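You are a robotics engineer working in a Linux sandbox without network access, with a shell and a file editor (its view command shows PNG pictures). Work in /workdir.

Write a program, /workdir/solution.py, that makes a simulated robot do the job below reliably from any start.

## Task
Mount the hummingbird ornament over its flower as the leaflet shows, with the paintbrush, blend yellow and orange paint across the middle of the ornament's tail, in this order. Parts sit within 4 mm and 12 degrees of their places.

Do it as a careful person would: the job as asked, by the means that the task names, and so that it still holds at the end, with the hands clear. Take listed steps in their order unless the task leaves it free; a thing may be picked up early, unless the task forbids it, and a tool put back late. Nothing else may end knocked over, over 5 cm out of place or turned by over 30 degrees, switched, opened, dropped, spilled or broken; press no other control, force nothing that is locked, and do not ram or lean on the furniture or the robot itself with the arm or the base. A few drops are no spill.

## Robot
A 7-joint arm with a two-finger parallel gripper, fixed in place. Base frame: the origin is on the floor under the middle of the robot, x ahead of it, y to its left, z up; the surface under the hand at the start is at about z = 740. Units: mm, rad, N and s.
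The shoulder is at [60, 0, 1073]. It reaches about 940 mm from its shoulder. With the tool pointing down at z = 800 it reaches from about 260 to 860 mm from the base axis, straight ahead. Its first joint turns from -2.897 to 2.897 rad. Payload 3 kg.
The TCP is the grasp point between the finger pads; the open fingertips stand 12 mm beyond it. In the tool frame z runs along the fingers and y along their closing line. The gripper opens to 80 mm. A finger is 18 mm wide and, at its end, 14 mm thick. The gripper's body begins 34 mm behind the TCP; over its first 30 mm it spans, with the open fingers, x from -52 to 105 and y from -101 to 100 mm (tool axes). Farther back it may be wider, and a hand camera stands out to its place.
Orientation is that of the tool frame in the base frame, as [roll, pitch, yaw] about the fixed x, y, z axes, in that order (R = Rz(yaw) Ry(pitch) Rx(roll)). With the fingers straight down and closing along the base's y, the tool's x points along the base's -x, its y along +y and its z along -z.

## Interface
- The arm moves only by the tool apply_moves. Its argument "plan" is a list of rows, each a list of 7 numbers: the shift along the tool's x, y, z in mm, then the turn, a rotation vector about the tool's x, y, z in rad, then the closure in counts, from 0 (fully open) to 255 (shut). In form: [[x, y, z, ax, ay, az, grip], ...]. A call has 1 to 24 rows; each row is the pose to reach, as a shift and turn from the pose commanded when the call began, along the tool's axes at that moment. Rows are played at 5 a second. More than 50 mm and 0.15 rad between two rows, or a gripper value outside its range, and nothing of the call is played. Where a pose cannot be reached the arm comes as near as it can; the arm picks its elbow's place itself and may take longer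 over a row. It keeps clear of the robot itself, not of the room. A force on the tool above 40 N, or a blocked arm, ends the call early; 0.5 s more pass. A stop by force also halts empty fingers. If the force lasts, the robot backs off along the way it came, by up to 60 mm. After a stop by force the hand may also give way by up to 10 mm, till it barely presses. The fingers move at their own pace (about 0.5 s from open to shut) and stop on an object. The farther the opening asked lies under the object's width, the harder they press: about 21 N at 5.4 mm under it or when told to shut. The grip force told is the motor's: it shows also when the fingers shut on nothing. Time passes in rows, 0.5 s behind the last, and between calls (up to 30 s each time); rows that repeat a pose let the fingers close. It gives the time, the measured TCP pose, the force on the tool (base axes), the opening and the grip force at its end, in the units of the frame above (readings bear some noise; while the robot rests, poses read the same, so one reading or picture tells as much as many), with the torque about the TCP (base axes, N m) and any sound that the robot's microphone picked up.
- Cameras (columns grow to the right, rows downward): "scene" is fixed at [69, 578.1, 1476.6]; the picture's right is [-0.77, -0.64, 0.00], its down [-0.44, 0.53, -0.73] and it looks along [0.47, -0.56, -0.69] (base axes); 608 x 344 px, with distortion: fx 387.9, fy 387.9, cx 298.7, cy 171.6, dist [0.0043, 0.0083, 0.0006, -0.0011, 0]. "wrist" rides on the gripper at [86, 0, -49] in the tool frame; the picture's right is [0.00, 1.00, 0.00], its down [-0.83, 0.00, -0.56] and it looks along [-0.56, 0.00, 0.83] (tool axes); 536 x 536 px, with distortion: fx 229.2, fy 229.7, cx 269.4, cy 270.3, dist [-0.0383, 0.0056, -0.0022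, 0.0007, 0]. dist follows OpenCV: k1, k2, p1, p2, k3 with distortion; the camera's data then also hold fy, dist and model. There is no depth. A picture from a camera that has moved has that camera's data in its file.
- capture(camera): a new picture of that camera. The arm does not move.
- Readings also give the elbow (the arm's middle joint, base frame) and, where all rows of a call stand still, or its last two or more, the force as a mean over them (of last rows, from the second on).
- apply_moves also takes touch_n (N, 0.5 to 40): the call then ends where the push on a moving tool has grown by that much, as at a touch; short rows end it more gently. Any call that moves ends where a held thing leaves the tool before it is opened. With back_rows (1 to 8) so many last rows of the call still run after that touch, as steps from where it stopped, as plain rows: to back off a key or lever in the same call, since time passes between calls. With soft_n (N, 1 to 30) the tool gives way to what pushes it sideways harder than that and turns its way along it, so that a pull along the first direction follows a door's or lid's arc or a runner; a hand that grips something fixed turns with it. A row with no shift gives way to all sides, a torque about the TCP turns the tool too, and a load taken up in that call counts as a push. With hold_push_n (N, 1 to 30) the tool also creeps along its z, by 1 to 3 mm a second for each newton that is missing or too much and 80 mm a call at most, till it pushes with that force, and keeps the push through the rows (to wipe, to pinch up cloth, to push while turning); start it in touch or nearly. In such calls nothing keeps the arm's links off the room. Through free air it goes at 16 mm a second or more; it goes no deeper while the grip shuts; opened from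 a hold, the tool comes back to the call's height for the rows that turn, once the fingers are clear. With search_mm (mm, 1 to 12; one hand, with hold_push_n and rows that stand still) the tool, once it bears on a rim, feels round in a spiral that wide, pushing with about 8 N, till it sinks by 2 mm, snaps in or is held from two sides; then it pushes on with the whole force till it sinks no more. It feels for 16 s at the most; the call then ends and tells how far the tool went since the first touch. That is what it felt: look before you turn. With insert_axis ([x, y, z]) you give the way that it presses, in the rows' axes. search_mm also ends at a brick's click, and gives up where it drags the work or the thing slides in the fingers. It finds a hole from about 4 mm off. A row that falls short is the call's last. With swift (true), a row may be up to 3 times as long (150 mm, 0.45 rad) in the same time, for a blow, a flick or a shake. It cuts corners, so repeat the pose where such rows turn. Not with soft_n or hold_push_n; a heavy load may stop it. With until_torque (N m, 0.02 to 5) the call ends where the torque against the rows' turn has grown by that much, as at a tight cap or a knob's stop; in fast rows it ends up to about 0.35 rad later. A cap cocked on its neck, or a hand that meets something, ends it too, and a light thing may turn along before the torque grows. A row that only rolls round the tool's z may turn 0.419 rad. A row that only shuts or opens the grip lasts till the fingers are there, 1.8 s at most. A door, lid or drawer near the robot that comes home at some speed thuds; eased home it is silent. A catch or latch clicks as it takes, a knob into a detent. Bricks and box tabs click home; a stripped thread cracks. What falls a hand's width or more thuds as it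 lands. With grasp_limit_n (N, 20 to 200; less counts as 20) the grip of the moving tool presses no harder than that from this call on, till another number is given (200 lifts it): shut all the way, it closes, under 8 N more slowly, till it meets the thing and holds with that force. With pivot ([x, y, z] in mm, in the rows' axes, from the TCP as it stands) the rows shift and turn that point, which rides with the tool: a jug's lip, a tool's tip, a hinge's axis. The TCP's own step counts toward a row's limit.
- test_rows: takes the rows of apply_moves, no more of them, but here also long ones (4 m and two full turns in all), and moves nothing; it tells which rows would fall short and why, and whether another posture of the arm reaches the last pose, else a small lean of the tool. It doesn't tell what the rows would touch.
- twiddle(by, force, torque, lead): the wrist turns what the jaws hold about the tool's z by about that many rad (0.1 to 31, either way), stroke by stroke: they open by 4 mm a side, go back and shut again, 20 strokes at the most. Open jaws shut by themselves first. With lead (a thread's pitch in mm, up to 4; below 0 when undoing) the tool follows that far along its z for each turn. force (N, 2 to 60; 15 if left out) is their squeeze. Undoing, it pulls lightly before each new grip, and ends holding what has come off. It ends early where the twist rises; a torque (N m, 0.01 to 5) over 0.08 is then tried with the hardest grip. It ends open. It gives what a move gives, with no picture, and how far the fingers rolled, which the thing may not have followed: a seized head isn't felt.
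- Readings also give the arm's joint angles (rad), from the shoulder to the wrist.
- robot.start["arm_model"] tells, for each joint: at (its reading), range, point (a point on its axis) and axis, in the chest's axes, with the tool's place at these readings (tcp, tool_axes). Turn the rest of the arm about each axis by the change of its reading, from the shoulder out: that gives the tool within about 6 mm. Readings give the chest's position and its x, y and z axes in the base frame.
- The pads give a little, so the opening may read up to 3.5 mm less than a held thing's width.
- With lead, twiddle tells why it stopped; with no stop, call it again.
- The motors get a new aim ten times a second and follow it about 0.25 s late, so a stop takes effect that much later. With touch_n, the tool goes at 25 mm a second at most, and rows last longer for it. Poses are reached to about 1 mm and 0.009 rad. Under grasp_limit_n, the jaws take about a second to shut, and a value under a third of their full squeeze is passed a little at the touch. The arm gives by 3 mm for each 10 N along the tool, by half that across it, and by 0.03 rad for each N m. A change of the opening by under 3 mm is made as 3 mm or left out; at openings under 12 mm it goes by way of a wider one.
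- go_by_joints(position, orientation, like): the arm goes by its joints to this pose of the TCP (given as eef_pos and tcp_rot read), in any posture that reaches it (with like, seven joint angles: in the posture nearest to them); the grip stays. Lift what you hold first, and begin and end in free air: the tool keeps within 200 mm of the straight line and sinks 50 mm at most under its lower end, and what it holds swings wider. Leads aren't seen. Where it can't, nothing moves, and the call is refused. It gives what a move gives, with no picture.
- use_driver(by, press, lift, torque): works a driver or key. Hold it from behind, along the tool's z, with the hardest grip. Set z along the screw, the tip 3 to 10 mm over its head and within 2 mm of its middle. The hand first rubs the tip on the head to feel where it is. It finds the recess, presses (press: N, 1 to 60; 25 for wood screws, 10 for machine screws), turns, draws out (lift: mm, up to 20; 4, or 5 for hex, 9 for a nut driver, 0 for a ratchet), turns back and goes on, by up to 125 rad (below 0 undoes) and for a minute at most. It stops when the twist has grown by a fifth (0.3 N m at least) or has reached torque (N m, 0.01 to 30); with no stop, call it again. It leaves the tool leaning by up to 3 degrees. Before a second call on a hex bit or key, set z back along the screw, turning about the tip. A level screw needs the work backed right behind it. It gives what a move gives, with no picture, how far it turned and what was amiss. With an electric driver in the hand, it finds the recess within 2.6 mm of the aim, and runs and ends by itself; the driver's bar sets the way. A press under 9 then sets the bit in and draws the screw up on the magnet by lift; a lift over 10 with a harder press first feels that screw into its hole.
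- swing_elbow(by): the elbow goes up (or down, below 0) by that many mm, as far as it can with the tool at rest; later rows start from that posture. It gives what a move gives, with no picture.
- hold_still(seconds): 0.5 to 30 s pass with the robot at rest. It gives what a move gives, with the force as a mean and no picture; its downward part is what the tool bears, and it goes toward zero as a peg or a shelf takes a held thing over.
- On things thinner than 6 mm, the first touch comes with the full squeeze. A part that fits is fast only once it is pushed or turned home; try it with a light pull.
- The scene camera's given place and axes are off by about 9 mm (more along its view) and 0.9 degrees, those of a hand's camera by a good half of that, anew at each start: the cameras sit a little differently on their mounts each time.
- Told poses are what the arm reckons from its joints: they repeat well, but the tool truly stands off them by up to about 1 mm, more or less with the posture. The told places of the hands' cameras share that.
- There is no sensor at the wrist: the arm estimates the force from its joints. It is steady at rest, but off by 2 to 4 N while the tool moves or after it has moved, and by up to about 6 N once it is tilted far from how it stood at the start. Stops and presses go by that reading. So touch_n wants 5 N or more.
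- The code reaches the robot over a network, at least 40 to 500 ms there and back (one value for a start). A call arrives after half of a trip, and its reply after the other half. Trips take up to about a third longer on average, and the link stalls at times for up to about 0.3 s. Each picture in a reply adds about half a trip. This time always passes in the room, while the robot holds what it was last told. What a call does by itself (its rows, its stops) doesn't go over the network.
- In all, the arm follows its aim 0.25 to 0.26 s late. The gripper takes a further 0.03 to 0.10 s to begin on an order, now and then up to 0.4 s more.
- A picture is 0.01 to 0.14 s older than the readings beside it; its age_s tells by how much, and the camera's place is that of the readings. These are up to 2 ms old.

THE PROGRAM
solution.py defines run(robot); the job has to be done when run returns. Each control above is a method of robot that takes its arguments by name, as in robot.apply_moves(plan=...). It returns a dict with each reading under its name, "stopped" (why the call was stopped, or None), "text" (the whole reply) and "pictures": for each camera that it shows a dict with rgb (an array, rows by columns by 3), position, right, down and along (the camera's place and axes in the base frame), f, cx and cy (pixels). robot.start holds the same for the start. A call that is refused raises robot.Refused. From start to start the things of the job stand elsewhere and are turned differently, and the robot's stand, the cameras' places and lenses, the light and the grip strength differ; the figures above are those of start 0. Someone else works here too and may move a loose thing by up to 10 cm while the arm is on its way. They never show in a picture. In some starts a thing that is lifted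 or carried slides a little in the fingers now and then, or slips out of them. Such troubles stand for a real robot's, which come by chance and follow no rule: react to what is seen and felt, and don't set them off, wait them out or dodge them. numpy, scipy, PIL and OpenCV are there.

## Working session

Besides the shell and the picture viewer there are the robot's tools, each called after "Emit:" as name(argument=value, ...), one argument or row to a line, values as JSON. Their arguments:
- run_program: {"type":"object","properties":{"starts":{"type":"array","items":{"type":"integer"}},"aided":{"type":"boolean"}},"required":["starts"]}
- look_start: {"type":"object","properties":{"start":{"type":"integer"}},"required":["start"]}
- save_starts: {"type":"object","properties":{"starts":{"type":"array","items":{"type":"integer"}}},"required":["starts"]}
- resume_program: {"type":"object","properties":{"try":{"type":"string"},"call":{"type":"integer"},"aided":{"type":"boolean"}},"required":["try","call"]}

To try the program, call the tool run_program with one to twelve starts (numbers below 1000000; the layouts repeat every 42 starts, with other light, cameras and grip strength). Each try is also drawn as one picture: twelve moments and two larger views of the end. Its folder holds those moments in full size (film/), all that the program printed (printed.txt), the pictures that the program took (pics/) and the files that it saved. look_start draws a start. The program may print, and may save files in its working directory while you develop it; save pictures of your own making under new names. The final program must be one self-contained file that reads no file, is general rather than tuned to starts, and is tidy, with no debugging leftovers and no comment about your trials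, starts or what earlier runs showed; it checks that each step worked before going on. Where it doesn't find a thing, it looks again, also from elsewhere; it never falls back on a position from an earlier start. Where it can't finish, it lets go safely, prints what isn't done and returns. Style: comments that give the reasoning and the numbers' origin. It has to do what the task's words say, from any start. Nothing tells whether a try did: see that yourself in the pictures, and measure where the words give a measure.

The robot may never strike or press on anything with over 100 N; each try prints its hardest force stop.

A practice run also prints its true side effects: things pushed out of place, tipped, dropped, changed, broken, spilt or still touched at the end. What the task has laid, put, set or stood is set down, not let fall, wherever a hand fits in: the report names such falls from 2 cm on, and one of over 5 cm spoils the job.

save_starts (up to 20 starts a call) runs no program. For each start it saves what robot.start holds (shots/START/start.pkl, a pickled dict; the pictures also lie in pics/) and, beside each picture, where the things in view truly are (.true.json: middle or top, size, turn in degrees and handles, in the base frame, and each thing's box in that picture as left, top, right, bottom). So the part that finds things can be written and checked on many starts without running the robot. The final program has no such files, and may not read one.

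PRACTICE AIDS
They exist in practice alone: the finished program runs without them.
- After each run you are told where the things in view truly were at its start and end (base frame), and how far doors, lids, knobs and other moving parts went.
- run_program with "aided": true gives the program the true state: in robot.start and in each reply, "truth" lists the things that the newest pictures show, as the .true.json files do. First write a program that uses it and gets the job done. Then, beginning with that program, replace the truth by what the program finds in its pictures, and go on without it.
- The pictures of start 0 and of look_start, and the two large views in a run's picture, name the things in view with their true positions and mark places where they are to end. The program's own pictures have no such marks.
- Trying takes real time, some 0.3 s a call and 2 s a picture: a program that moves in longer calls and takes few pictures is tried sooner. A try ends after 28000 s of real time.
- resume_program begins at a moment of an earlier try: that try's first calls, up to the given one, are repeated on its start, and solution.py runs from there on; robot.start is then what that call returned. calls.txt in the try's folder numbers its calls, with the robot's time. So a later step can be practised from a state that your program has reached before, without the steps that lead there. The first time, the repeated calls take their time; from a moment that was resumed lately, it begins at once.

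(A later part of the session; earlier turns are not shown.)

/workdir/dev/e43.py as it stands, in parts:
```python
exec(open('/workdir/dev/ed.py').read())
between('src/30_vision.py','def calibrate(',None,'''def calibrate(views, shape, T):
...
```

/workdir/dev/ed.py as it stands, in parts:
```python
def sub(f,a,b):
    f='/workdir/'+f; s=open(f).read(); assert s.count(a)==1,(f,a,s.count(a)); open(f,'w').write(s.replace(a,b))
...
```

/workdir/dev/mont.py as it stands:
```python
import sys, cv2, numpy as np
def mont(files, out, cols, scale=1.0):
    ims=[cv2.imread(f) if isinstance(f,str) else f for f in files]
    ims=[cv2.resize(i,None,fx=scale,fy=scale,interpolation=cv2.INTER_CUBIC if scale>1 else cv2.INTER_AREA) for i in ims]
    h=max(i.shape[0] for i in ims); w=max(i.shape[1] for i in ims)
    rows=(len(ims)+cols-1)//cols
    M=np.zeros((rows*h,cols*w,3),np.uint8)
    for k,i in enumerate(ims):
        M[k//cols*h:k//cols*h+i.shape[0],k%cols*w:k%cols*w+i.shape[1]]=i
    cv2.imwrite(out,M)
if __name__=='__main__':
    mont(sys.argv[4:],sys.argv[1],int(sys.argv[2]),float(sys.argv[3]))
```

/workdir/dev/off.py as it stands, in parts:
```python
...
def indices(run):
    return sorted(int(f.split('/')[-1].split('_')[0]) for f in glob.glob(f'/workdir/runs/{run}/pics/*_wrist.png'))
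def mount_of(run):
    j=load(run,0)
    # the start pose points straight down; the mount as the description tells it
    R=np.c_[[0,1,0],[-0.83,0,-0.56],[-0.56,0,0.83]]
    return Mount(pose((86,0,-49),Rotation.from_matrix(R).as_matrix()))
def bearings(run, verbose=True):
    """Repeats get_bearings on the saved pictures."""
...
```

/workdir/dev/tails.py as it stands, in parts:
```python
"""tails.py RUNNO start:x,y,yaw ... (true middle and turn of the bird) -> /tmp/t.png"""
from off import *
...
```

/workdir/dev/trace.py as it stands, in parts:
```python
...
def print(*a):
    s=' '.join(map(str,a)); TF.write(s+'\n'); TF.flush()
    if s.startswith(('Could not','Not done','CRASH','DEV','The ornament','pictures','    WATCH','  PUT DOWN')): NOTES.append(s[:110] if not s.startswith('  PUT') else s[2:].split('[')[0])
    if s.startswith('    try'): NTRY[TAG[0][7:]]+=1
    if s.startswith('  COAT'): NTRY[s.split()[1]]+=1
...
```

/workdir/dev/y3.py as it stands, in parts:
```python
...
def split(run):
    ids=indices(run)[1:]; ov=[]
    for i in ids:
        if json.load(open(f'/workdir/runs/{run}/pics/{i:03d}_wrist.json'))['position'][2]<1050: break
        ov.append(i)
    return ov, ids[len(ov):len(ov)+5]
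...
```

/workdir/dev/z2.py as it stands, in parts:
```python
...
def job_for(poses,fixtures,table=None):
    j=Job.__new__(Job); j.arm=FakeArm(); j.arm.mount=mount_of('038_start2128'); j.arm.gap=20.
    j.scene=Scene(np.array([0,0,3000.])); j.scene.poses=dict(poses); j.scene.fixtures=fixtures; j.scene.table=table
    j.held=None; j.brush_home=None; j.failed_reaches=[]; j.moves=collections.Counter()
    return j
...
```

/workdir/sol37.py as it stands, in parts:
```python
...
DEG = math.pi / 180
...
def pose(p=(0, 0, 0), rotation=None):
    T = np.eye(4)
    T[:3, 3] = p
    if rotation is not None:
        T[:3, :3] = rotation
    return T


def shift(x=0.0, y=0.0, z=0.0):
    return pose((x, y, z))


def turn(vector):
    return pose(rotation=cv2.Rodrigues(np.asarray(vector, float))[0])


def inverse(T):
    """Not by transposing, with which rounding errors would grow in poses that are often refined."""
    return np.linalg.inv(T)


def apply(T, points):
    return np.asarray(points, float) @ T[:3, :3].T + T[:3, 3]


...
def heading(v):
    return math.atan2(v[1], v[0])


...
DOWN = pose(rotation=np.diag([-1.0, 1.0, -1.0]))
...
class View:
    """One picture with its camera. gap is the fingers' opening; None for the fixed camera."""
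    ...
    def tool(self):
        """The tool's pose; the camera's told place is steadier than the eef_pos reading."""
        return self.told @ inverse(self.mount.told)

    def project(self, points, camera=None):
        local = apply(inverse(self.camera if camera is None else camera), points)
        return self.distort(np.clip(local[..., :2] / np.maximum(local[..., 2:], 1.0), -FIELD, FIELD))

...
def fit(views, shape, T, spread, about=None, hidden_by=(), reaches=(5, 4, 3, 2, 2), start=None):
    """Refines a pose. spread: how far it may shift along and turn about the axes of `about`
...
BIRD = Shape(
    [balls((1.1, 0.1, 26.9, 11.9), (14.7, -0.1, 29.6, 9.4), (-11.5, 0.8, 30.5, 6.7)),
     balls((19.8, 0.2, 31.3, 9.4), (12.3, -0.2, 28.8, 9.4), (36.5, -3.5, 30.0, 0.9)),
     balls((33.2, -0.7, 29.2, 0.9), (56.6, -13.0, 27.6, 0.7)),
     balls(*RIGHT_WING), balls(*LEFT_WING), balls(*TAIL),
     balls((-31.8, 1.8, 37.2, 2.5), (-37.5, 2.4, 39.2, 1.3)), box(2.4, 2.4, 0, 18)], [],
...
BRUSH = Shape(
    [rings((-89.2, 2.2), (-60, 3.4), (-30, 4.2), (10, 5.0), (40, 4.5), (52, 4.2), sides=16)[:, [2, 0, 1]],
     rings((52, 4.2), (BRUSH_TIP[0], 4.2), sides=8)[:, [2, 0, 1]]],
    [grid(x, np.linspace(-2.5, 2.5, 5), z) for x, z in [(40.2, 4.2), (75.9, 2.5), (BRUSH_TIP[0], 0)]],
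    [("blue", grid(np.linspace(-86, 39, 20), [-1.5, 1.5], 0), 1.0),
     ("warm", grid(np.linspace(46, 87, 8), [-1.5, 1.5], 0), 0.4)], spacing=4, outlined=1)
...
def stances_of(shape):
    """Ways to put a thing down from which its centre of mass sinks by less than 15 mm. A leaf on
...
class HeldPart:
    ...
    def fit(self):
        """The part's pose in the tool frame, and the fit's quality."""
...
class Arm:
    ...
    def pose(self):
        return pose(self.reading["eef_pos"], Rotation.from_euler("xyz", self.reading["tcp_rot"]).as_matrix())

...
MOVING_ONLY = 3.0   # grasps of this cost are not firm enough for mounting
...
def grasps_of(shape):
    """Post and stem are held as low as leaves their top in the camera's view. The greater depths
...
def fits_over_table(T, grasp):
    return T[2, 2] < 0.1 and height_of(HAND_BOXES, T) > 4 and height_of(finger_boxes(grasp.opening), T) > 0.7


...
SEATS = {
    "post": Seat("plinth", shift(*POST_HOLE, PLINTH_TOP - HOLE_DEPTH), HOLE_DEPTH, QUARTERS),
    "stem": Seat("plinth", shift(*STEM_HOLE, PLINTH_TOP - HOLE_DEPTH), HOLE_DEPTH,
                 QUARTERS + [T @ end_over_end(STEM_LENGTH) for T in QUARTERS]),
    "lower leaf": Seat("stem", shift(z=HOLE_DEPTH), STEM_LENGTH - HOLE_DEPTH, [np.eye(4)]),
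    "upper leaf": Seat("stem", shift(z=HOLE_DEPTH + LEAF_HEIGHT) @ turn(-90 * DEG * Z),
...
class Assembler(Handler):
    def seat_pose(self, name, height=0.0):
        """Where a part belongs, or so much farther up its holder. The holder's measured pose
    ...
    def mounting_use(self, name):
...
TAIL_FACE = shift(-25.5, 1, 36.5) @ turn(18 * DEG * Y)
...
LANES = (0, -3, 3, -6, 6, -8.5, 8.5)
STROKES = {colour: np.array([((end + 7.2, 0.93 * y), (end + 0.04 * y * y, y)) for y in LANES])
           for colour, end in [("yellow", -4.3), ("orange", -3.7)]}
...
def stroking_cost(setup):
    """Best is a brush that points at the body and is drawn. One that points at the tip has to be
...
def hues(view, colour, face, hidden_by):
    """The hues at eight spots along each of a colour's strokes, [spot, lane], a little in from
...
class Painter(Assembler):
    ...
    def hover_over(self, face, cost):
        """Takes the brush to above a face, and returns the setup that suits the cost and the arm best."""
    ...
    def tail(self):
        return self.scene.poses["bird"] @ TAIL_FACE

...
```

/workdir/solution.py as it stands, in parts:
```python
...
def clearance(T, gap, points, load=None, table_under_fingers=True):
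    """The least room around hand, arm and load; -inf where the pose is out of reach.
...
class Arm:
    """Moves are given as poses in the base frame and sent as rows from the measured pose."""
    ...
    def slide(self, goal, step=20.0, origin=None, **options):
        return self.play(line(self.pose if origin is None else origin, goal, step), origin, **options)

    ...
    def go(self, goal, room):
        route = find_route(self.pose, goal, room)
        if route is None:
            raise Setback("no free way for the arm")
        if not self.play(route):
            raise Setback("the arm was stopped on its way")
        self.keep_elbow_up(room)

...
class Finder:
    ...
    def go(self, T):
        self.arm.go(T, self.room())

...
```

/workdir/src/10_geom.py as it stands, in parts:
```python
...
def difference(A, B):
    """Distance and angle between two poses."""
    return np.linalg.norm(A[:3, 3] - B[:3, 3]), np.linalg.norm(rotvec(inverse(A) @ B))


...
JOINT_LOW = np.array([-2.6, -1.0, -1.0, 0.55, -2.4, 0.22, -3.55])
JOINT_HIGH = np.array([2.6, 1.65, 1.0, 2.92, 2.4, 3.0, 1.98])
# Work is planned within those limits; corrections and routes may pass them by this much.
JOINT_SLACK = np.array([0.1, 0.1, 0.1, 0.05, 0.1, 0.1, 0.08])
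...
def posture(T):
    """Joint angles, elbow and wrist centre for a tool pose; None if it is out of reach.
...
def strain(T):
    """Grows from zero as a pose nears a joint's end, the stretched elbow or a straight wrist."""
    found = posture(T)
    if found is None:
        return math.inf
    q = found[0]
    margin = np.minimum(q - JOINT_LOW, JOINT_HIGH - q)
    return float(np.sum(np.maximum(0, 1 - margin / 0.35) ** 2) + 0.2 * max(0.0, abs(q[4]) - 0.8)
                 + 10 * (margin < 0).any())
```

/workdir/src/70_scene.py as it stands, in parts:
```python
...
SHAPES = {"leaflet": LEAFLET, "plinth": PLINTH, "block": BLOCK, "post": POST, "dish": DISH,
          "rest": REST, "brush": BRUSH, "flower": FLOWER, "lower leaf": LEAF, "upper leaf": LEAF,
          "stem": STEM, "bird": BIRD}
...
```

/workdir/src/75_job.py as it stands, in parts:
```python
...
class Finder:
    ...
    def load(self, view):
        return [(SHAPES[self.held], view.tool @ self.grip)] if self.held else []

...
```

View /workdir/runs/038_start2133/film.png

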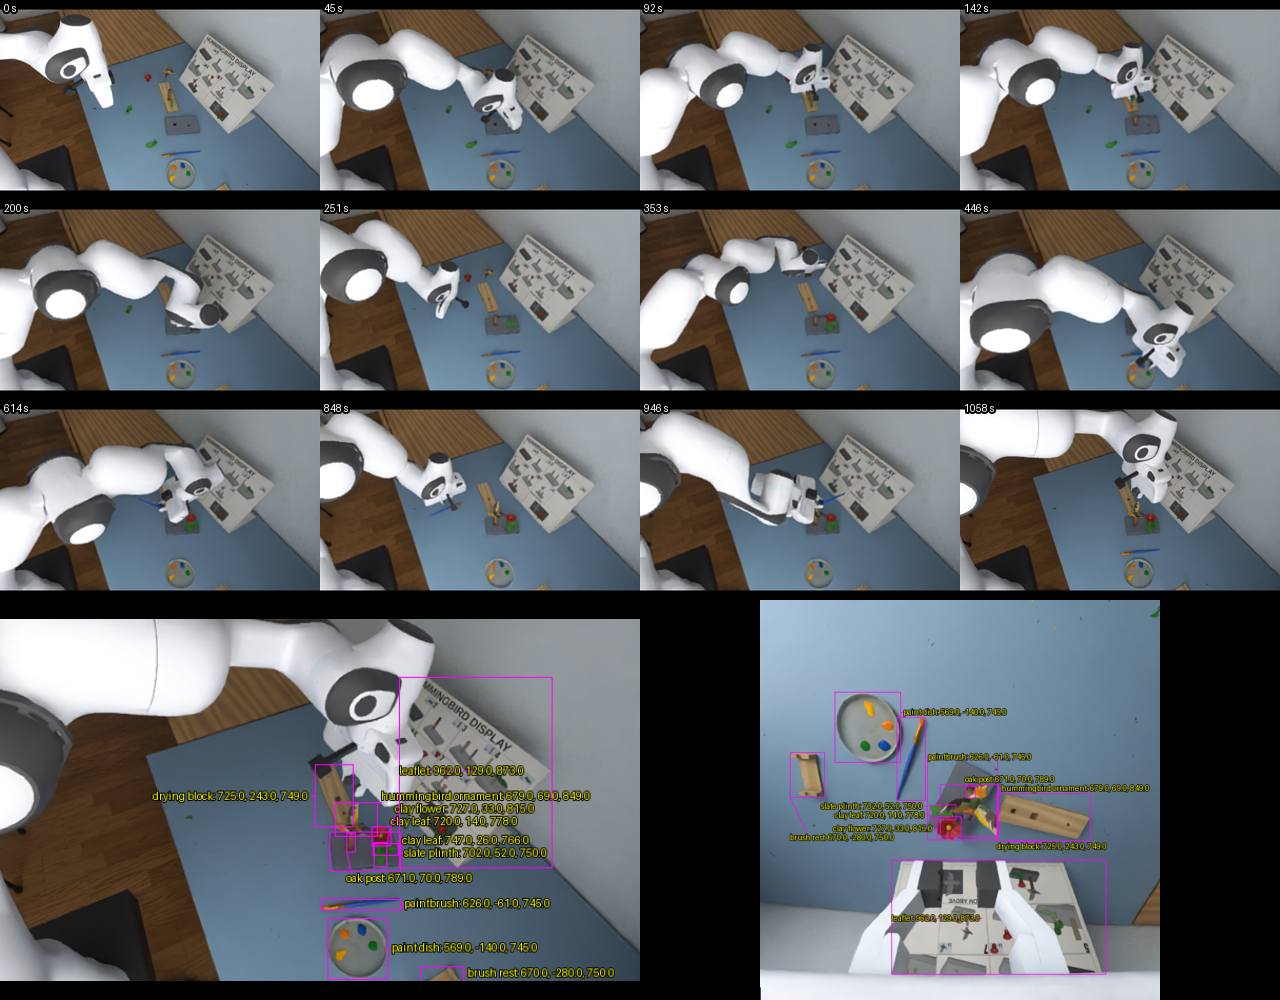

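```bash
cd /workdir/dev; ls | tr '\n' ' '; python - <<'E'
import pickle,numpy as np,math
L=pickle.load(open('layouts.pkl','rb'))
print(type(L),len(L))
k=list(L)[0] if isinstance(L,dict) else 0
v=L[k]
print(type(v), (list(v.keys()) if isinstance(v,dict) else len(v)))
x=v if isinstance(v,dict) else v[0]
print(str(x)[:500])
E
```

```text
a.png a1.png b.png b1.png b1.py b2.png b2.py b3.py b4.py b5.py b5l.py b6.py b6l.py birdfit.pkl brushes.pkl brushres.pkl c1.py c2.py c3.py cal cal.pkl cal3.pkl carve.npy chk.py col.py col_028_start127.pkl col_028_start130.pkl col_028_start133.pkl col_028_start164.pkl col_028_start165.pkl col_028_start66.pkl col_028_start75.pkl col_028_start95.pkl col_031_start120.pkl col_031_start127.pkl col_031_start164.pkl col_031_start49.pkl col_031_start51.pkl col_031_start66.pkl col_031_start69.pkl col_031_start95.pkl d1.py d2.py d3.py drop.py e1.py e2.py e3.py e4.py e40.py e41.py e42.py e43.py e5.py ed.py f1.py f2.py f3.py f4.py f5.py f6.py f7.py f9.py few.pkl g1.py g2.py g3.py h1.py h10.py h11.py h12.py h13.py h2.py h3.py h4.py h5.py h6.py h7.py h8.py h9.py j1.py k1.py k2.py l1.py layouts.pkl ld.py lin.py logger.py m1.py m2.py m3.py mont.py nudge.py o0.txt o1.txt o_0,5.txt o_0.8,3.5.txt o_0.8,5.txt o_0.8,8.txt off.py p1.py p2.py p3.py p4.py p5.py p6.py p7.py q1.py q2.py q3.py q4.py q5.py r1.py r2.py r2s.sh r3.py res.py rods.pkl rods_old.pkl s1.py s2.py s3.py s4.py s9.py sheet.py state.py t1.py t2.py t3.py tails.py tr.py trace.py v0.py v1.py v2.py v3.py v4.py v5.py w1.py w2.py w3.py w4.py w5.py w6.py w7.py w8.py w9.py x1.py x2.py x3.py x4.py x5.py x6.py x7.py xarm.py xlib.py y1.py y2.py y3.py y4.py y5.py y6.py y7.py y8.py y9.py z1.py z2.py <class 'dict'> 24
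<class 'dict'> ['run', 'poses', 'fixtures', 'table', 'told']
{'run': 'runs/032_start95', 'poses': {'leaflet': array([[ 9.82104313e-01,  1.88337776e-01,  0.00000000e+00,
         3.94971076e+02],
       [-1.88337776e-01,  9.82104313e-01,  0.00000000e+00,
         8.84180093e+02],
       [ 0.00000000e+00,  0.00000000e+00,  1.00000000e+00,
         7.40000000e+02],
       [ 0.00000000e+00,  0.00000000e+00,  0.00000000e+00,
         1.00000000e+00]]), 'plinth': array([[-3.17558807e-01,  9.48238580e-01,  0.00000000e+00,
         3.67092940e+02],
       [-9.482
```

```bash
cd /workdir; cat src/40_shapes.py | sed -n 1,191p
```

```text
# ---------------------------------------------------------------------------------------------
# The things' shapes, measured from close pictures of the hand camera. Each has its origin in
# the middle of its foot, but for the brush, whose origin is its middle.
# ---------------------------------------------------------------------------------------------

def square(x, y, half_x, half_y, z):
    return np.array([(x + i * half_x, y + j * half_y, z)
                     for i, j in [(1, 1), (-1, 1), (-1, -1), (1, -1)]], float)


def box(half_x, half_y, low, high):
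    return np.vstack([square(0, 0, half_x, half_y, low), square(0, 0, half_x, half_y, high)])


def grid(xs, ys, zs):
    return np.stack(np.meshgrid(xs, ys, zs, indexing="ij"), -1).reshape(-1, 3).astype(float)


def border(half_x, half_y, z):
    return np.vstack([grid(np.linspace(-half_x, half_x, 9), [-half_y, half_y], z),
                      grid([-half_x, half_x], np.linspace(-half_y, half_y, 8)[1:-1], z)])


def rings(*sections, sides=24):
    """A solid of revolution about z from (height, radius) pairs."""
    angles = np.arange(sides) * 2 * math.pi / sides
    return np.vstack([np.c_[r * np.cos(angles), r * np.sin(angles), np.full(sides, z)]
                      for z, r in sections])


def balls(*spheres):
    """Points on spheres (x, y, z, radius), whose convex hull is a rounded solid."""
    k = np.arange(60) + 0.5
    z = 1 - 2 * k / len(k)
    ball = np.c_[np.sqrt(1 - z * z) * np.cos(2.39996 * k), np.sqrt(1 - z * z) * np.sin(2.39996 * k), z]
    return np.vstack([np.add(s[:3], s[3] * ball) for s in spheres])


def end_over_end(length):
    return shift(z=length) @ turn(math.pi * X)


def thinned(points, spacing):
    return points[np.unique(np.round(points / spacing), axis=0, return_index=True)[1]]


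class Shape:
    """Convex pieces, marks (outlines on faces that look along +z) and colour patches.

    A patch is (colour class, points, weight); one of negative weight lies just outside the
    thing, where its colour has to end. The first patch has the thing's main colour. outlined
    limits the fitted outline to so many of the pieces. solids are the pieces as they are felt,
    where that differs from their looks."""

    def __init__(self, pieces, marks=(), patches=(), spacing=5.0, outlined=None, solids=None):
        self.pieces = [piece[ConvexHull(piece).vertices] for piece in pieces]
        self.solids = solids or self.pieces
        self.marks, self.patches, self.outlined = marks, patches, outlined or len(pieces)
        self.colour = patches[0][0] if patches else None
        self.corners = np.vstack(self.pieces)
        self.boxes = np.array([(piece.min(0), piece.max(0)) for piece in self.pieces])
        self.middle = (self.corners.min(0) + self.corners.max(0)) / 2
        self.radius = np.linalg.norm(self.corners - self.middle, axis=1).max()
        self.planes, cloud = [], [self.corners]
        for piece in self.pieces:
            hull = ConvexHull(piece)
            self.planes.append(hull.equations)
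            for triangle in piece[hull.simplices]:
                longest = np.linalg.norm(triangle - np.roll(triangle, 1, 0), axis=1).max()
                n = math.ceil(1.5 * longest / spacing)
                i, j = np.triu_indices(n + 1)
                cloud.append(np.c_[i, j - i, n - j] @ triangle / n)
        self.cloud = thinned(np.vstack(cloud), spacing)

    def hides(self, T, eye, points):
        """Which lines of sight from the eye to the points pass through the shape, or graze it."""
        eye, sight = apply(inverse(T), eye), (points - eye) @ T[:3, :3]
        length = np.linalg.norm(sight, axis=1)
        hidden = np.zeros(len(points), bool)
        if (np.linalg.norm(np.cross(sight, self.middle - eye), axis=1) > (self.radius + 2) * length).all():
            return hidden
        for planes in self.planes:
            rate = sight @ planes[:, :3].T + 1e-9
            crossing = (1.0 - planes[:, :3] @ eye - planes[:, 3]) / rate
            entry = np.where(rate < 0, crossing, 0).max(1)
            # The last 3 mm do not count, so that a thing is not hidden by what it stands on.
            hidden |= entry < np.minimum(np.where(rate > 0, crossing, 1).min(1), 1 - 3 / length)
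        return hidden


PLINTH_TOP, POST_LENGTH, STEM_LENGTH, LEAF_HEIGHT = 20.0, 90.0, 68.0, 13.0
POST_HOLE, STEM_HOLE = (-35.0, 5.0), (31.0, -8.0)
PLINTH = Shape(
    [box(79.7, 44.7, 0, PLINTH_TOP)],
    [square(*POST_HOLE, 7.45, 7.45, PLINTH_TOP), square(*STEM_HOLE, 4.4, 4.4, PLINTH_TOP),
     square(0, 0, 79.7, 44.7, PLINTH_TOP)],
    [("slate", np.vstack([border(76, 41, PLINTH_TOP), border(55, 25, PLINTH_TOP)]), 1.0),
     ("slate", border(88, 53, PLINTH_TOP / 2), -0.6),
     ("black", np.vstack([square(*POST_HOLE, 4.5, 4.5, PLINTH_TOP), (*STEM_HOLE, PLINTH_TOP)]), 0.2)],
    spacing=8)

# The drying block holds post and stem upright at the start, in holes 14 mm deep.
BLOCK_TOP, POST_IN_BLOCK, STEM_IN_BLOCK = 18.0, shift(25, 0, 4), shift(75, 0, 4)
BLOCK = Shape(
    [box(100, 30, 0, BLOCK_TOP)], [square(0, 0, 100, 30, BLOCK_TOP)],
    [("pine", np.vstack([border(96, 26, BLOCK_TOP), border(60, 14, BLOCK_TOP)]), 1.0),
     ("pine", border(108, 38, 9), -0.6)], spacing=8)
POST = Shape(
    [box(6.85, 6.85, 0, POST_LENGTH)],
    [square(0, 0, 2.8, 2.8, POST_LENGTH), square(0, 0, 6.75, 6.75, POST_LENGTH)],
    [("oak", grid([-5, 5], [-5, 5], np.linspace(3, 88, 10)), 1.0),
     ("warm", grid([-5, 5], [-5, 5], [30, 60, POST_LENGTH]), 0.3)], spacing=4)
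STEM = Shape(
    [box(3.85, 3.85, 0, STEM_LENGTH)], [square(0, 0, 3.8, 3.8, STEM_LENGTH)],
    [("green", grid([-2.5, 2.5], [-2.5, 2.5], np.linspace(2, 66, 10)), 1.0)], spacing=4)

BLADE = np.array([(x, side * y, z) for side in (1, -1) for z in (0, 3.3) for x, y in [
    (8, 3.9), (11, 8.7), (15, 11.9), (20, 13.8), (25, 14.3), (31, 12.8), (37, 9.9), (50, 0.2)]])
LEAF = Shape(
    [rings((0, 10), (11.6, 10), (LEAF_HEIGHT, 8.5)), BLADE], [square(0, 0, 4.4, 4.4, LEAF_HEIGHT)],
    [("green", np.vstack([rings((2, 8.5), (11, 8), sides=8), 0.85 * BLADE[8:24] + (4, 0, 0)]), 1.0)],
    spacing=4, solids=[box(8, 8, 0, LEAF_HEIGHT), BLADE])

PETAL = np.array([(23.3, 0, 30.8), (0, 0, 15), (0, 0, 18), (10, 0, 15)] + [
    (x, side * y, z) for side in (1, -1)
    for x, y, z in [(22.1, 2.7, 30.8), (17.5, 7.2, 30.8), (9.2, 3.8, 15)]])
FLOWER = Shape(
    [rings((0, 10.9), (15, 10.9))] + [apply(turn(k * 45 * DEG * Z), PETAL) for k in range(8)],
    [balls((0, 0, 23.7, 4.9))],
    [("red", rings((2, 9), (12, 9), (24, 14), (30, 18), (30, 21.5), sides=8), 1.0),
     ("yellow", square(0, 0, 2, 2, 24), 0.1)], spacing=4)

# The bird flies along +x; its origin is the lower end of its peg.
RIGHT_WING = [(9.1, -6.7, 33.5, 1.2), (14.0, -14.6, 41.6, 1.3), (15.7, -19.5, 45.4, 1.3),
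              (20.1, -43.9, 66.1, 0.6), (3.3, -37.4, 61.3, 1.0), (-3.6, -31.8, 56.1, 1.2),
              (-8.7, -15.7, 41.7, 1.0), (-5.0, -5.7, 33.2, 1.0)]
LEFT_WING = [(8.5, 8.2, 33.3, 1.8), (14.5, 17.1, 41.2, 1.2), (16.4, 22.1, 44.1, 1.0),
             (18.3, 47.1, 59.3, 1.0), (2.8, 41.8, 56.7, 0.6), (-4.1, 35.1, 52.2, 1.1),
             (-9.3, 17.4, 39.9, 0.8), (-6.3, 7.2, 33.8, 0.8)]
TAIL = [(-16.7, 6.5, 32.0, 1.5), (-13.3, -6.6, 31.8, 0.8), (-23.3, 10.0, 34.2, 1.2),
        (-25.7, -10.2, 35.5, 0.6), (-34.9, 2.4, 38.9, 0.8), (-31.0, -5.0, 36.8, 0.8)]
WING_POINTS = np.vstack([0.8 * np.array(wing)[:, :3] + 0.2 * np.mean(wing, 0)[:3]
                         for wing in (RIGHT_WING, LEFT_WING)])
BIRD = Shape(
    [balls((1.1, 0.1, 26.9, 11.9), (14.7, -0.1, 29.6, 9.4), (-11.5, 0.8, 30.5, 6.7)),
     balls((19.8, 0.2, 31.3, 9.4), (12.3, -0.2, 28.8, 9.4), (36.5, -3.5, 30.0, 0.9)),
     balls((33.2, -0.7, 29.2, 0.9), (56.6, -13.0, 27.6, 0.7)),
     balls(*RIGHT_WING), balls(*LEFT_WING), balls(*TAIL),
     balls((-31.8, 1.8, 37.2, 2.5), (-37.5, 2.4, 39.2, 1.3)), box(2.4, 2.4, 0, 18)], [],
    [("thing", np.vstack([WING_POINTS, np.array(TAIL)[:, :3] * (1, 0.7, 1), grid(0, 0, [3, 7, 11, 19]),
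                          grid([-8, 4, 14], [-5, 5], [25, 33]), [(17, -41, 63.5), (16, 44, 57.5)]]), 1.0),
     ("dark", np.array([(22, 0, 33), (26, 0, 31), (31, -1, 30), (6, -34, 58), (0, -28, 53), (12, -38, 61),
                        (5, 37, 53), (-1, 30, 48), (11, 41, 56)], float), 0.4),
     ("warm", np.array([(-22, -4, 34), (-22, 5, 34), (-28, 0, 36), (-33, 2, 38),
                        (0, 0, 4), (0, 0, 9)], float), 0.3)],
    spacing=4)

PAINTS = {"yellow": (-36, -17), "orange": (-30, 27), "blue": (7, 39), "green": (30, 7)}
DISH = Shape(
    [rings((0, 60.5), (9, 62.5))], [],
    [("dish", rings((3, 10), (7, 57), sides=16), 1.0), ("dish", rings((5, 70)), -0.6)]
    + [(name, square(*place, 3, 3, 3), 0.15) for name, place in PAINTS.items()], spacing=8)
# The fingers may reach into it: a rim, and a floor with paint on it.
DISH.cloud = np.vstack([rings((0, 60.5), (5, 58), (9, 60), (9, 62.5), sides=90),
                        rings(*[(4, r) for r in range(6, 58, 7)], sides=48)])
REST = Shape(
    [box(45, 20, 0, 20)], [],
    [("pine", np.vstack([border(40, 16, 6), grid([-41, 41], [-15, 15], 18)]), 1.0),
     ("pine", border(55, 30, 6), -0.6)], spacing=8)

# The brush lies along x with its bristles at +x. These are flat, so that their width in a
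# picture depends on the brush's roll and is no guide to their distance. The marks are the two
# ends of the ferrule, and the tip.
BRUSH_TIP = np.array([89.5, 0.0, 0.0])
BRUSH = Shape(
    [rings((-89.2, 2.2), (-60, 3.4), (-30, 4.2), (10, 5.0), (40, 4.5), (52, 4.2), sides=16)[:, [2, 0, 1]],
     rings((52, 4.2), (BRUSH_TIP[0], 4.2), sides=8)[:, [2, 0, 1]]],
    [grid(x, np.linspace(-2.5, 2.5, 5), z) for x, z in [(40.2, 4.2), (75.9, 2.5), (BRUSH_TIP[0], 0)]],
    [("blue", grid(np.linspace(-86, 39, 20), [-1.5, 1.5], 0), 1.0),
     ("warm", grid(np.linspace(46, 87, 8), [-1.5, 1.5], 0), 0.4)], spacing=4, outlined=1)

# The leaflet is a card that leans back on a folded leg; its face looks along -y.
LEAFLET_FACE = grid([-203, -190, -170, -140, -50, 50, 140, 170, 190, 203], 0, [8, 30, 70, 130])
LEAFLET = Shape(
    [np.vstack([grid([-210, 210], [-96, -92], 0), grid([-210, 210], [42, 46], 265)]),
     np.vstack([grid([-210, 210], [-60, 97], 0), grid([-210, 210], 10, 170)])], [],
    [("paper", LEAFLET_FACE @ [X, Y, (0, 0.52, 1)] - 95 * Y, 1.0),
     ("table", grid(np.linspace(-210, 210, 9), [-103, -115], 0), 0.6),
     ("table", grid([-270, -245, -228, -217, 217, 228, 245, 270], [-95, -85], 0), 0.6)], spacing=14)
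```

```bash
cd /workdir/dev; cat > z3.py <<'E'
import json,glob,math,numpy as np
rows={}
for f in glob.glob('/workdir/shots/*/pics/000_scene.true.json'):
    st=int(f.split('/')[3]); t=json.load(open(f))
    if not rows: print(str(t)[:400])
    rows[st%42]=t
out=[]
for k,t in sorted(rows.items()):
    items=t if isinstance(t,list) else t.get('things',t)
    d={}
    for it in items:
        d[it['name']]=it
    p=d.get('slate plinth'); l=d.get('leaflet')
    if p:
        m=p.get('middle') or p.get('top'); r=math.hypot(m[0]-60,m[1]); az=math.degrees(math.atan2(m[1],m[0]-60))
        out.append((round(r),k,round(az),round(p.get('turn',0)), None if not l else round(math.dist((l.get('middle') or l.get('top'))[:2],m[:2]))))
print(sorted(out))
E
python z3.py
cat > z4.py <<'E'
from z2 import *
import multiprocessing as mp
def table_ok(name,g):
    shape=SHAPES[name]
    if name in('post','stem'): return g.tool[2,2]<0.1
    return any(fits_over_table(s.rest@g.tool,g) for s in stances_of(shape) if s.fall<0.1 or name=='bird')
def feas(a):
    r,yaw=a
    P=shift(60+r,0,740)@turn(yaw*DEG*Z)
    j=job_for({'plinth':P},np.array([[0,0,3000.]])); res=''
    for name in SEATS:
        use=j.mounting_use(name); gs=sorted([g for g in grasps_of(SHAPES[name]) if g.cost<MOVING_ONLY and table_ok(name,g)],key=lambda g:g.cost)
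        ok=any(use(g)+g.cost<10 for g in gs)
        res+='.' if ok else name[0].upper()
        j.scene.poses[name]=j.seat_pose(name)
    # painting
    g=min(grasps_of(BRUSH),key=lambda g:g.cost); j.held='brush'; j.grip=inverse(g.tool); j.arm.gap=9.
    j.arm.pose=shift(500,0,1050)@DOWN; j.go=lambda T:None
    try:
        s=j.hover_over(j.tail(),stroking_cost); c=stroking_cost(s); res+='.' if c<2.5 else 'p' if c<10 else 'x'
    except Setback: res+='T'
    return res
if __name__=='__main__':
    rs=[int(x) for x in sys.argv[1].split(',')]; ys=range(0,360,30)
    with mp.Pool(2) as p:
        for r in rs:
            print(r,' '.join(p.map(feas,[(r,y) for y in ys])),flush=True)
E
time python z4.py 240,270,300,330,360,400,660,700,740
```

```text
{'time_s': 0.0, 'things': [{'name': 'slate plinth', 'centre': [601.0, 53.0, 750.0], 'size': [160.0, 90.0, 20.0], 'yaw': 98.0, 'tilt': 0, 'foot_top_z': [740.0, 760.0], 'box': [231, 150, 291, 207]}, {'name': 'oak post', 'centre': [640.0, 245.0, 789.0], 'size': [14.0, 14.0, 90.0], 'yaw': -90.0, 'tilt': 0, 'foot_top_z': [744.0, 834.0], 'box': [188, 195, 203, 217]}, {'name': 'flower stem', 'centre': [6
240 ......T ......T ......T ......x ......p ..L.... ..LU... ..LU... ..LU..p ..LU..x ...U..T ......T
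270 ......T ......T ......x ......p ....... ....... ..L.... ..LU... ..LU... ...U... ......x ......T
300 ......p ......p ......p ....... ....... ....... ..L.... ..L.... ..LU... ...U... ....... ......p
330 ....... ....... ....... ....... ....... ....... ....... ....... ....... ....... ....... .......
360 ....... ....... ....... ....... ....... ....... ....... ....... ....... ....... ....... .......
400 ....... ....... ....... ....... ....... ....... ....... ....... ....... ....... ....... .......
660 ....... ....... ....... ....... ....... ....... ....... ....... ....... ....... ....... .......
700 ....... ....... ....... ....... ....... ....... ....... ....... ....... ....... ....... .......
740 ....... ....... ....... ....... ....... ....... ....... ....... ....... ....... ....... .......Traceback (most recent call last):
  File "/workdir/dev/z3.py", line 15, in <module>
    m=p.get('middle') or p.get('top'); r=math.hypot(m[0]-60,m[1]); az=math.degrees(math.atan2(m[1],m[0]-60))
                                                    ~^^^
TypeError: 'NoneType' object is not subscriptable

real	0m55.481s
user	1m47.836s
sys	0m0.326s
```

```bash
cd /workdir/dev; sed -i "s/p.get('middle') or p.get('top')/p['centre']/; s/(l.get('middle') or l.get('top'))/l['centre']/; s/p.get('turn',0)/p['yaw']/; s/if not rows: print(str(t)\[:400\])/pass/" z3.py; python z3.py; time python z4.py 770,800,830
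```

```text
[(371, 17, -7, 148, None), (377, 28, 15, -89, None), (407, 23, 12, 49, None), (415, 25, 9, 174, 365), (423, 8, 2, 160, None), (423, 36, 23, 98, 409), (431, 37, 0, 96, None), (439, 15, 14, 170, None), (444, 4, 18, -120, 411), (447, 18, 19, -43, None), (448, 9, -3, 61, None), (464, 13, 20, 52, None), (509, 41, 1, 180, None), (511, 14, 31, 150, 385), (513, 2, 27, 19, None), (513, 10, 10, -10, 278), (518, 1, 30, -38, None), (519, 38, 40, -151, None), (540, 5, 6, -97, 194), (543, 19, 9, -106, 239), (544, 3, 6, 98, None), (560, 0, 1, -92, None), (560, 39, 96, -35, None), (562, 31, 17, 14, None), (564, 26, 15, -85, 223), (564, 35, -1, -105, 238), (575, 22, -1, 103, None), (580, 34, 16, -5, None), (585, 6, 4, 26, None), (597, 20, 11, -174, None), (597, 30, 13, -5, None), (603, 7, 8, 82, 237), (611, 29, 18, -1, None), (615, 12, 14, -85, None), (634, 40, 7, 18, None), (644, 33, 5, -22, None), (647, 16, 6, 71, 214), (658, 32, 12, 102, None), (664, 21, 6, 38, None), (682, 11, 63, -109, None), (701, 27, 11, 63, None), (769, 24, 63, 90, None)]
770 ....... ....... ....... ....... ....... ....... ....... ....... ....... ....... ....... .......
800 ....... ....... ..L.... ..L.... ....... ....... ......p ......p ....... ....... ....... .......
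830 ..L.... ..LU... ..LU... ..L.... ......p ......p ......p ......T ......x ..L.... ..L.... ..L....
real	0m23.197s
user	0m43.821s
sys	0m0.395s
```

```bash
cd /workdir/dev; cat > z5.py <<'E'
from off import *
from mont import mont
run=sys.argv[1]; x,y,yaw=map(float,sys.argv[2].split(',')); m=mount_of(run)
B=shift(x,y,849)@turn(yaw*DEG*Z)@pose(-BIRD.middle); tail=apply(B,(-25,1,36)); ims=[]
for i in indices(run):
    j=load(run,i); eye=np.array(j['position']); d=np.linalg.norm(eye-tail)
    if d<175 and i>int(sys.argv[3]):
        v=View(j,m,9.); p=v.project(tail)
        if (p>20).all() and (p<515).all() and eye[2]>tail[2]+40:
            r=24*230/d; M=np.array([[130/r,0,130-p[0]*130/r],[0,130/r,130-p[1]*130/r]])
            im=cv2.warpAffine(v.rgb[...,::-1].copy(),M,(260,260),flags=cv2.INTER_CUBIC)
            cv2.putText(im,f'p{i} d{d:.0f}',(3,14),0,0.5,(255,255,255),1); ims.append(im)
mont(ims[-24:],'/tmp/t.png',6)
E
python z5.py 038_start2133 679,69,-22 290
```

```text
(no output)
```

View /tmp/t.png

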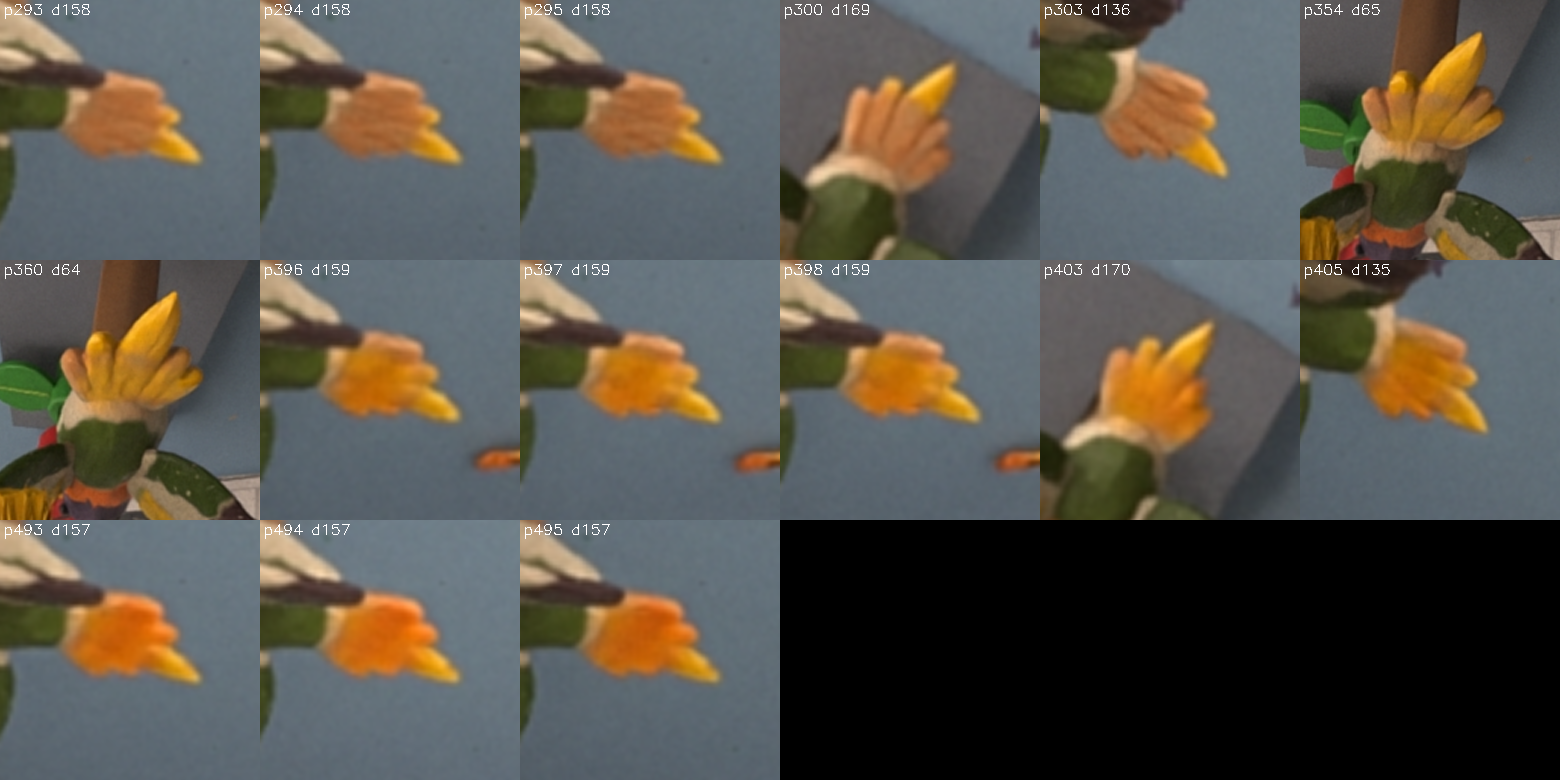

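```bash
cd /workdir/dev; cat > z6.py <<'E'
from off import *
from mont import mont
import pickle,os
run=sys.argv[1]; x,y,yaw=map(float,sys.argv[2].split(','))
f=f'/tmp/mount_{run}.pkl'
if not os.path.exists(f):
    m,sc,_,_=bearings(run,False); pickle.dump(m.error,open(f,'wb'))
m=mount_of(run); m.error=pickle.load(open(f,'rb')); m.calibrated=True
B=shift(x,y,849)@turn(yaw*DEG*Z)@pose(-BIRD.middle); ims=[]
np.set_printoptions(linewidth=200,precision=2,suppress=True)
order=np.argsort(LANES)
for i in indices(run):
    j=load(run,i); eye=np.array(j['position']); tail=apply(B,(-25,1,36)); d=np.linalg.norm(eye-tail)
    if d<125 and i>int(sys.argv[3]):
        v=View(j,m,9.)
        T,s=fit([v],BIRD,B,(1,1,1,0.04,0.04,0.06),B,[],(4,3,2,2),np.zeros(6))
        h=hues(v,'orange',T@TAIL_FACE,[])
        print(i,round(d),round(s,2),np.nanmedian(h,0)[order],np.isnan(h).sum(0)[order])
        p=v.project(apply(T,(-25,1,36)))
        r=24*230/d; M=np.array([[130/r,0,130-p[0]*130/r],[0,130/r,130-p[1]*130/r]])
        im=cv2.warpAffine(v.rgb[...,::-1].copy(),M,(260,260),flags=cv2.INTER_CUBIC)
        st,en=np.swapaxes(STROKES['orange']*(0.9,0.88),0,1)
        for q in v.project(apply(T@TAIL_FACE,np.linspace(st,en,8)@[X,Y]).reshape(-1,3)):
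            cv2.circle(im,tuple((M@[*q,1]).round().astype(int)),1,(255,0,0),-1)
        cv2.putText(im,f'p{i} d{d:.0f}',(3,14),0,0.5,(255,255,255),1); ims.append(im)
mont(ims[-24:],'/tmp/t.png',6)
E
time python z6.py 038_start2133 679,69,-22 290 2>&1 | grep -v Warn | grep -v nanmedian
```

```text
328 67 0.48 [0.4  0.41 0.4  0.42 0.4  0.42 0.41] [0 0 0 0 0 0 3]
342 67 0.4 [0.46 0.55 0.62 0.64 0.6  0.61 0.65] [0 0 0 0 0 0 3]
354 65 0.59 [0.47 0.54 0.59 0.61 0.6  0.59 0.6 ] [0 0 0 0 0 0 0]
360 64 0.61 [0.52 0.62 0.61 0.61 0.61 0.61 0.64] [0 0 0 0 0 0 0]
375 61 0.64 [0.53 0.61 0.59 0.6  0.59 0.59 0.59] [0 0 0 0 0 0 0]
385 60 0.53 [0.47 0.53 0.51 0.48 0.44 0.45 0.48] [0 0 0 0 0 0 0]
435 61 0.44 [0.44 0.55 0.52 0.48 0.46 0.45 0.49] [0 0 0 0 0 0 0]
442 61 0.4 [0.41 0.52 0.48 0.44 0.41 0.43 0.47] [0 0 0 0 0 0 0]
455 51 0.49 [0.4  0.43 0.39 0.39 0.39 0.44 0.44] [0 0 0 0 0 0 0]
461 53 0.44 [0.31 0.33 0.35 0.4  0.38 0.43 0.44] [0 0 0 0 0 0 0]
473 110 0.0 [nan nan nan nan nan nan nan] [8 8 8 8 8 8 8]
real	0m21.008s
user	0m28.625s
sys	0m0.252s
```

View /tmp/t.png

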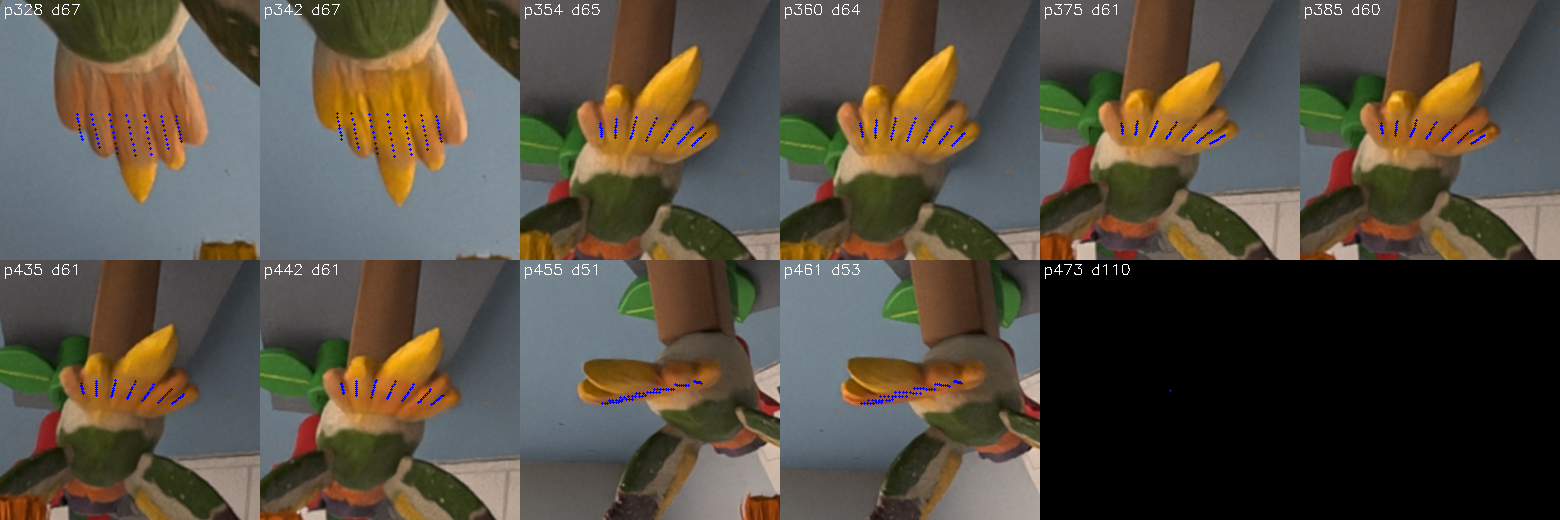

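```bash
cd /workdir/dev; cat > z7.py <<'E'
from off import *
for a in sys.argv[2:]:
    st,r=a.split(':'); x,y,yaw=map(float,r.split(',')); run=f'{sys.argv[1]}_start{st}'
    F=shift(x,y,849)@turn(yaw*DEG*Z)@pose(-BIRD.middle)@TAIL_FACE; out=[]
    ids=indices(run)
    for i in ids[-70:]:
        j=json.load(open(f'/workdir/runs/{run}/pics/{i:03d}_wrist.json')); e=apply(inverse(F),j['position']); d=np.linalg.norm(e)
        if d<100: out.append(f'{i}:{d:.0f}/{math.asin(e[2]/d)/DEG:.0f}/{heading(e)/DEG:.0f}')
    print(st,' '.join(out))
E
python z7.py 038 2105:608,82,-97 2101:492,283,-38 2107:647,57,82 2118:391,207,-41 2123:436,66,49 2133:679,69,-22
```

```text
2105 108:77/78/-57 110:72/76/-54 117:69/61/-26 137:80/77/-64 139:75/76/-56 146:75/67/-29 219:84/14/-163 221:82/12/-163 265:98/68/-27 281:98/69/-29 291:95/67/-25 296:95/66/-27 305:91/66/-26 321:92/66/-27
2101 123:97/17/65 126:100/-8/53 134:63/75/-98 136:55/75/-93 142:53/71/-66 150:52/-46/-137 152:89/-60/-117 233:98/72/-39 249:97/71/-37 259:91/69/-33 274:91/68/-37 284:88/67/-36 288:86/67/-35
2107 83:54/72/-57 100:97/60/-100 102:48/71/-108 105:43/70/-112 107:43/70/-105 113:34/65/-98 129:75/46/-109 132:31/58/-130 134:25/53/-124 140:22/33/-142 166:80/81/48 192:74/9/-171 194:73/5/-171 254:71/-25/154 257:71/-24/155 277:83/-25/143 281:83/-25/143
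2118 158:76/77/-60 160:66/77/-70 167:60/62/-36 315:97/62/-16 330:96/61/-16 340:92/58/-17 355:92/59/-16
2123 289:69/75/80 351:99/29/-9 374:97/74/-139 376:71/81/77 378:66/79/68 382:58/76/58 384:67/79/69 414:85/16/-162 417:82/13/-162 457:88/61/-28 472:88/62/-27 483:85/60/-29 498:85/60/-28
2133 328:67/51/-17 342:67/52/-17 354:64/25/-173 360:64/24/-174 375:60/18/-171 385:60/18/-171 435:60/18/-173 442:60/18/-172 455:51/2/154 461:52/3/154
```

```bash
cd /workdir; cp -r src src_bak38; cat build.sh; cat dev/ed.py; python - <<'E'
exec(open('dev/ed.py').read())
sub('src/10_geom.py','''JOINT_HIGH = np.array([2.6, 1.65, 1.0, 2.92, 2.4, 3.0, 1.98])
''','''JOINT_HIGH = np.array([2.6, 1.65, 1.0, 3.3, 2.4, 3.0, 1.98])
# The real elbow ends at 3.04. To come nearer to its base than that allows, the arm swings the
# elbow aside by itself. The limit above takes this in; bending past FOLDED is a last resort.
FOLDED = 2.92
''')
sub('src/10_geom.py','''    return float(np.sum(np.maximum(0, 1 - margin / 0.35) ** 2) + 0.2 * max(0.0, abs(q[4]) - 0.8)
                 + 10 * (margin < 0).any())''','''    return float(np.sum(np.maximum(0, 1 - np.r_[margin, FOLDED - q[3]] / 0.35) ** 2)
                 + 0.2 * max(0.0, abs(q[4]) - 0.8) + 3 * (q[3] > FOLDED) + 10 * (margin < 0).any())''')
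E
./build.sh final; cd dev; time python z4.py 240,270,300,330; cd ..
cat > dev/near.py <<'E'


def run(robot):
    arm = Arm(robot)
    room = lambda T: clearance(T, 20, np.array([[0, 0, 3000.]]))
    for r, az, yaw, z in [(300, 14, 0, 850), (270, 14, 0, 850), (270, 14, 90, 850), (245, 14, 90, 850), (245, 0, 180, 850), (245, 0, -90, 850), (255, 14, 45, 850)]:
        T = shift(60 + r * math.cos(az * DEG), r * math.sin(az * DEG), z) @ turn((az + yaw) * DEG * Z) @ DOWN
        try:
            arm.go(shift(480, 0, 950) @ turn((az + yaw) * DEG * Z) @ DOWN, room)
            print('plan', r, az, yaw, None if posture(T) is None else posture(T)[0].round(2), round(strain(T), 1))
            arm.go(T, room)
            for dz in (0, -25, -50, -25):
                t0 = arm.reading['time_s']
                ok = arm.slide(shift(z=dz) @ T, 1.5, touch_n=6)
                v = arm.reading
                print('  ', dz, ok, np.round(difference(arm.pose, shift(z=dz) @ T), 3), np.round(v['joint angles'], 2), v['elbow'], v['contact_force'], round(v['time_s'] - t0, 1), v['stopped'])
        except Exception as e:
            print('fail', r, az, yaw, repr(e), arm.reading['text'][:600])
E
./build.sh dev/near.py; tail -5 solution.py | cut -c1-100; python - <<'E'
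import pickle
d=pickle.load(open('/workdir/shots/0/start.pkl','rb')); print([k for k in d])
E
```

```text
#!/bin/sh
# build.sh [final]
cd /workdir
if [ "$1" = final ]; then cat src/[1-9]*.py > solution.py; else cat src/[1-9]*.py dev/trace.py $1 > solution.py; fi
python3 -c "import ast;ast.parse(open('solution.py').read())"
def sub(f,a,b):
    f='/workdir/'+f; s=open(f).read(); assert s.count(a)==1,(f,a,s.count(a)); open(f,'w').write(s.replace(a,b))
def between(f,a,b,new):
    f='/workdir/'+f; s=open(f).read(); i=s.index(a); j=s.index(b,i) if b else len(s); open(f,'w').write(s[:i]+new+s[j:])
240 ....... ......p ....... ....... ......p ....... ....... ....... ......p ....... ....... .......
270 ....... ....... ....... ......p ....... ....... ....... ....... ....... ....... ....... .......
300 ......p ......p ......p ....... ....... ....... ....... ....... ....... ....... ....... ......p
330 ....... ....... ....... ....... ....... ....... ....... ....... ....... ....... ....... .......
                ok = arm.slide(shift(z=dz) @ T, 1.5, touch_n=6)
                v = arm.reading
                print('  ', dz, ok, np.round(difference(arm.pose, shift(z=dz) @ T), 3), np.round(v['
        except Exception as e:
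            print('fail', r, az, yaw, repr(e), arm.reading['text'][:600])
['stopped', 'text', 'time_s', 'eef_pos', 'tcp_rot', 'contact_force', 'ft_torque', 'finger_gap', 'gripper_force', 'joint angles', 'elbow', 'chest position', 'chest axes', 'pictures', 'arm_model']
real	0m30.705s
user	0m59.950s
sys	0m0.415s
```

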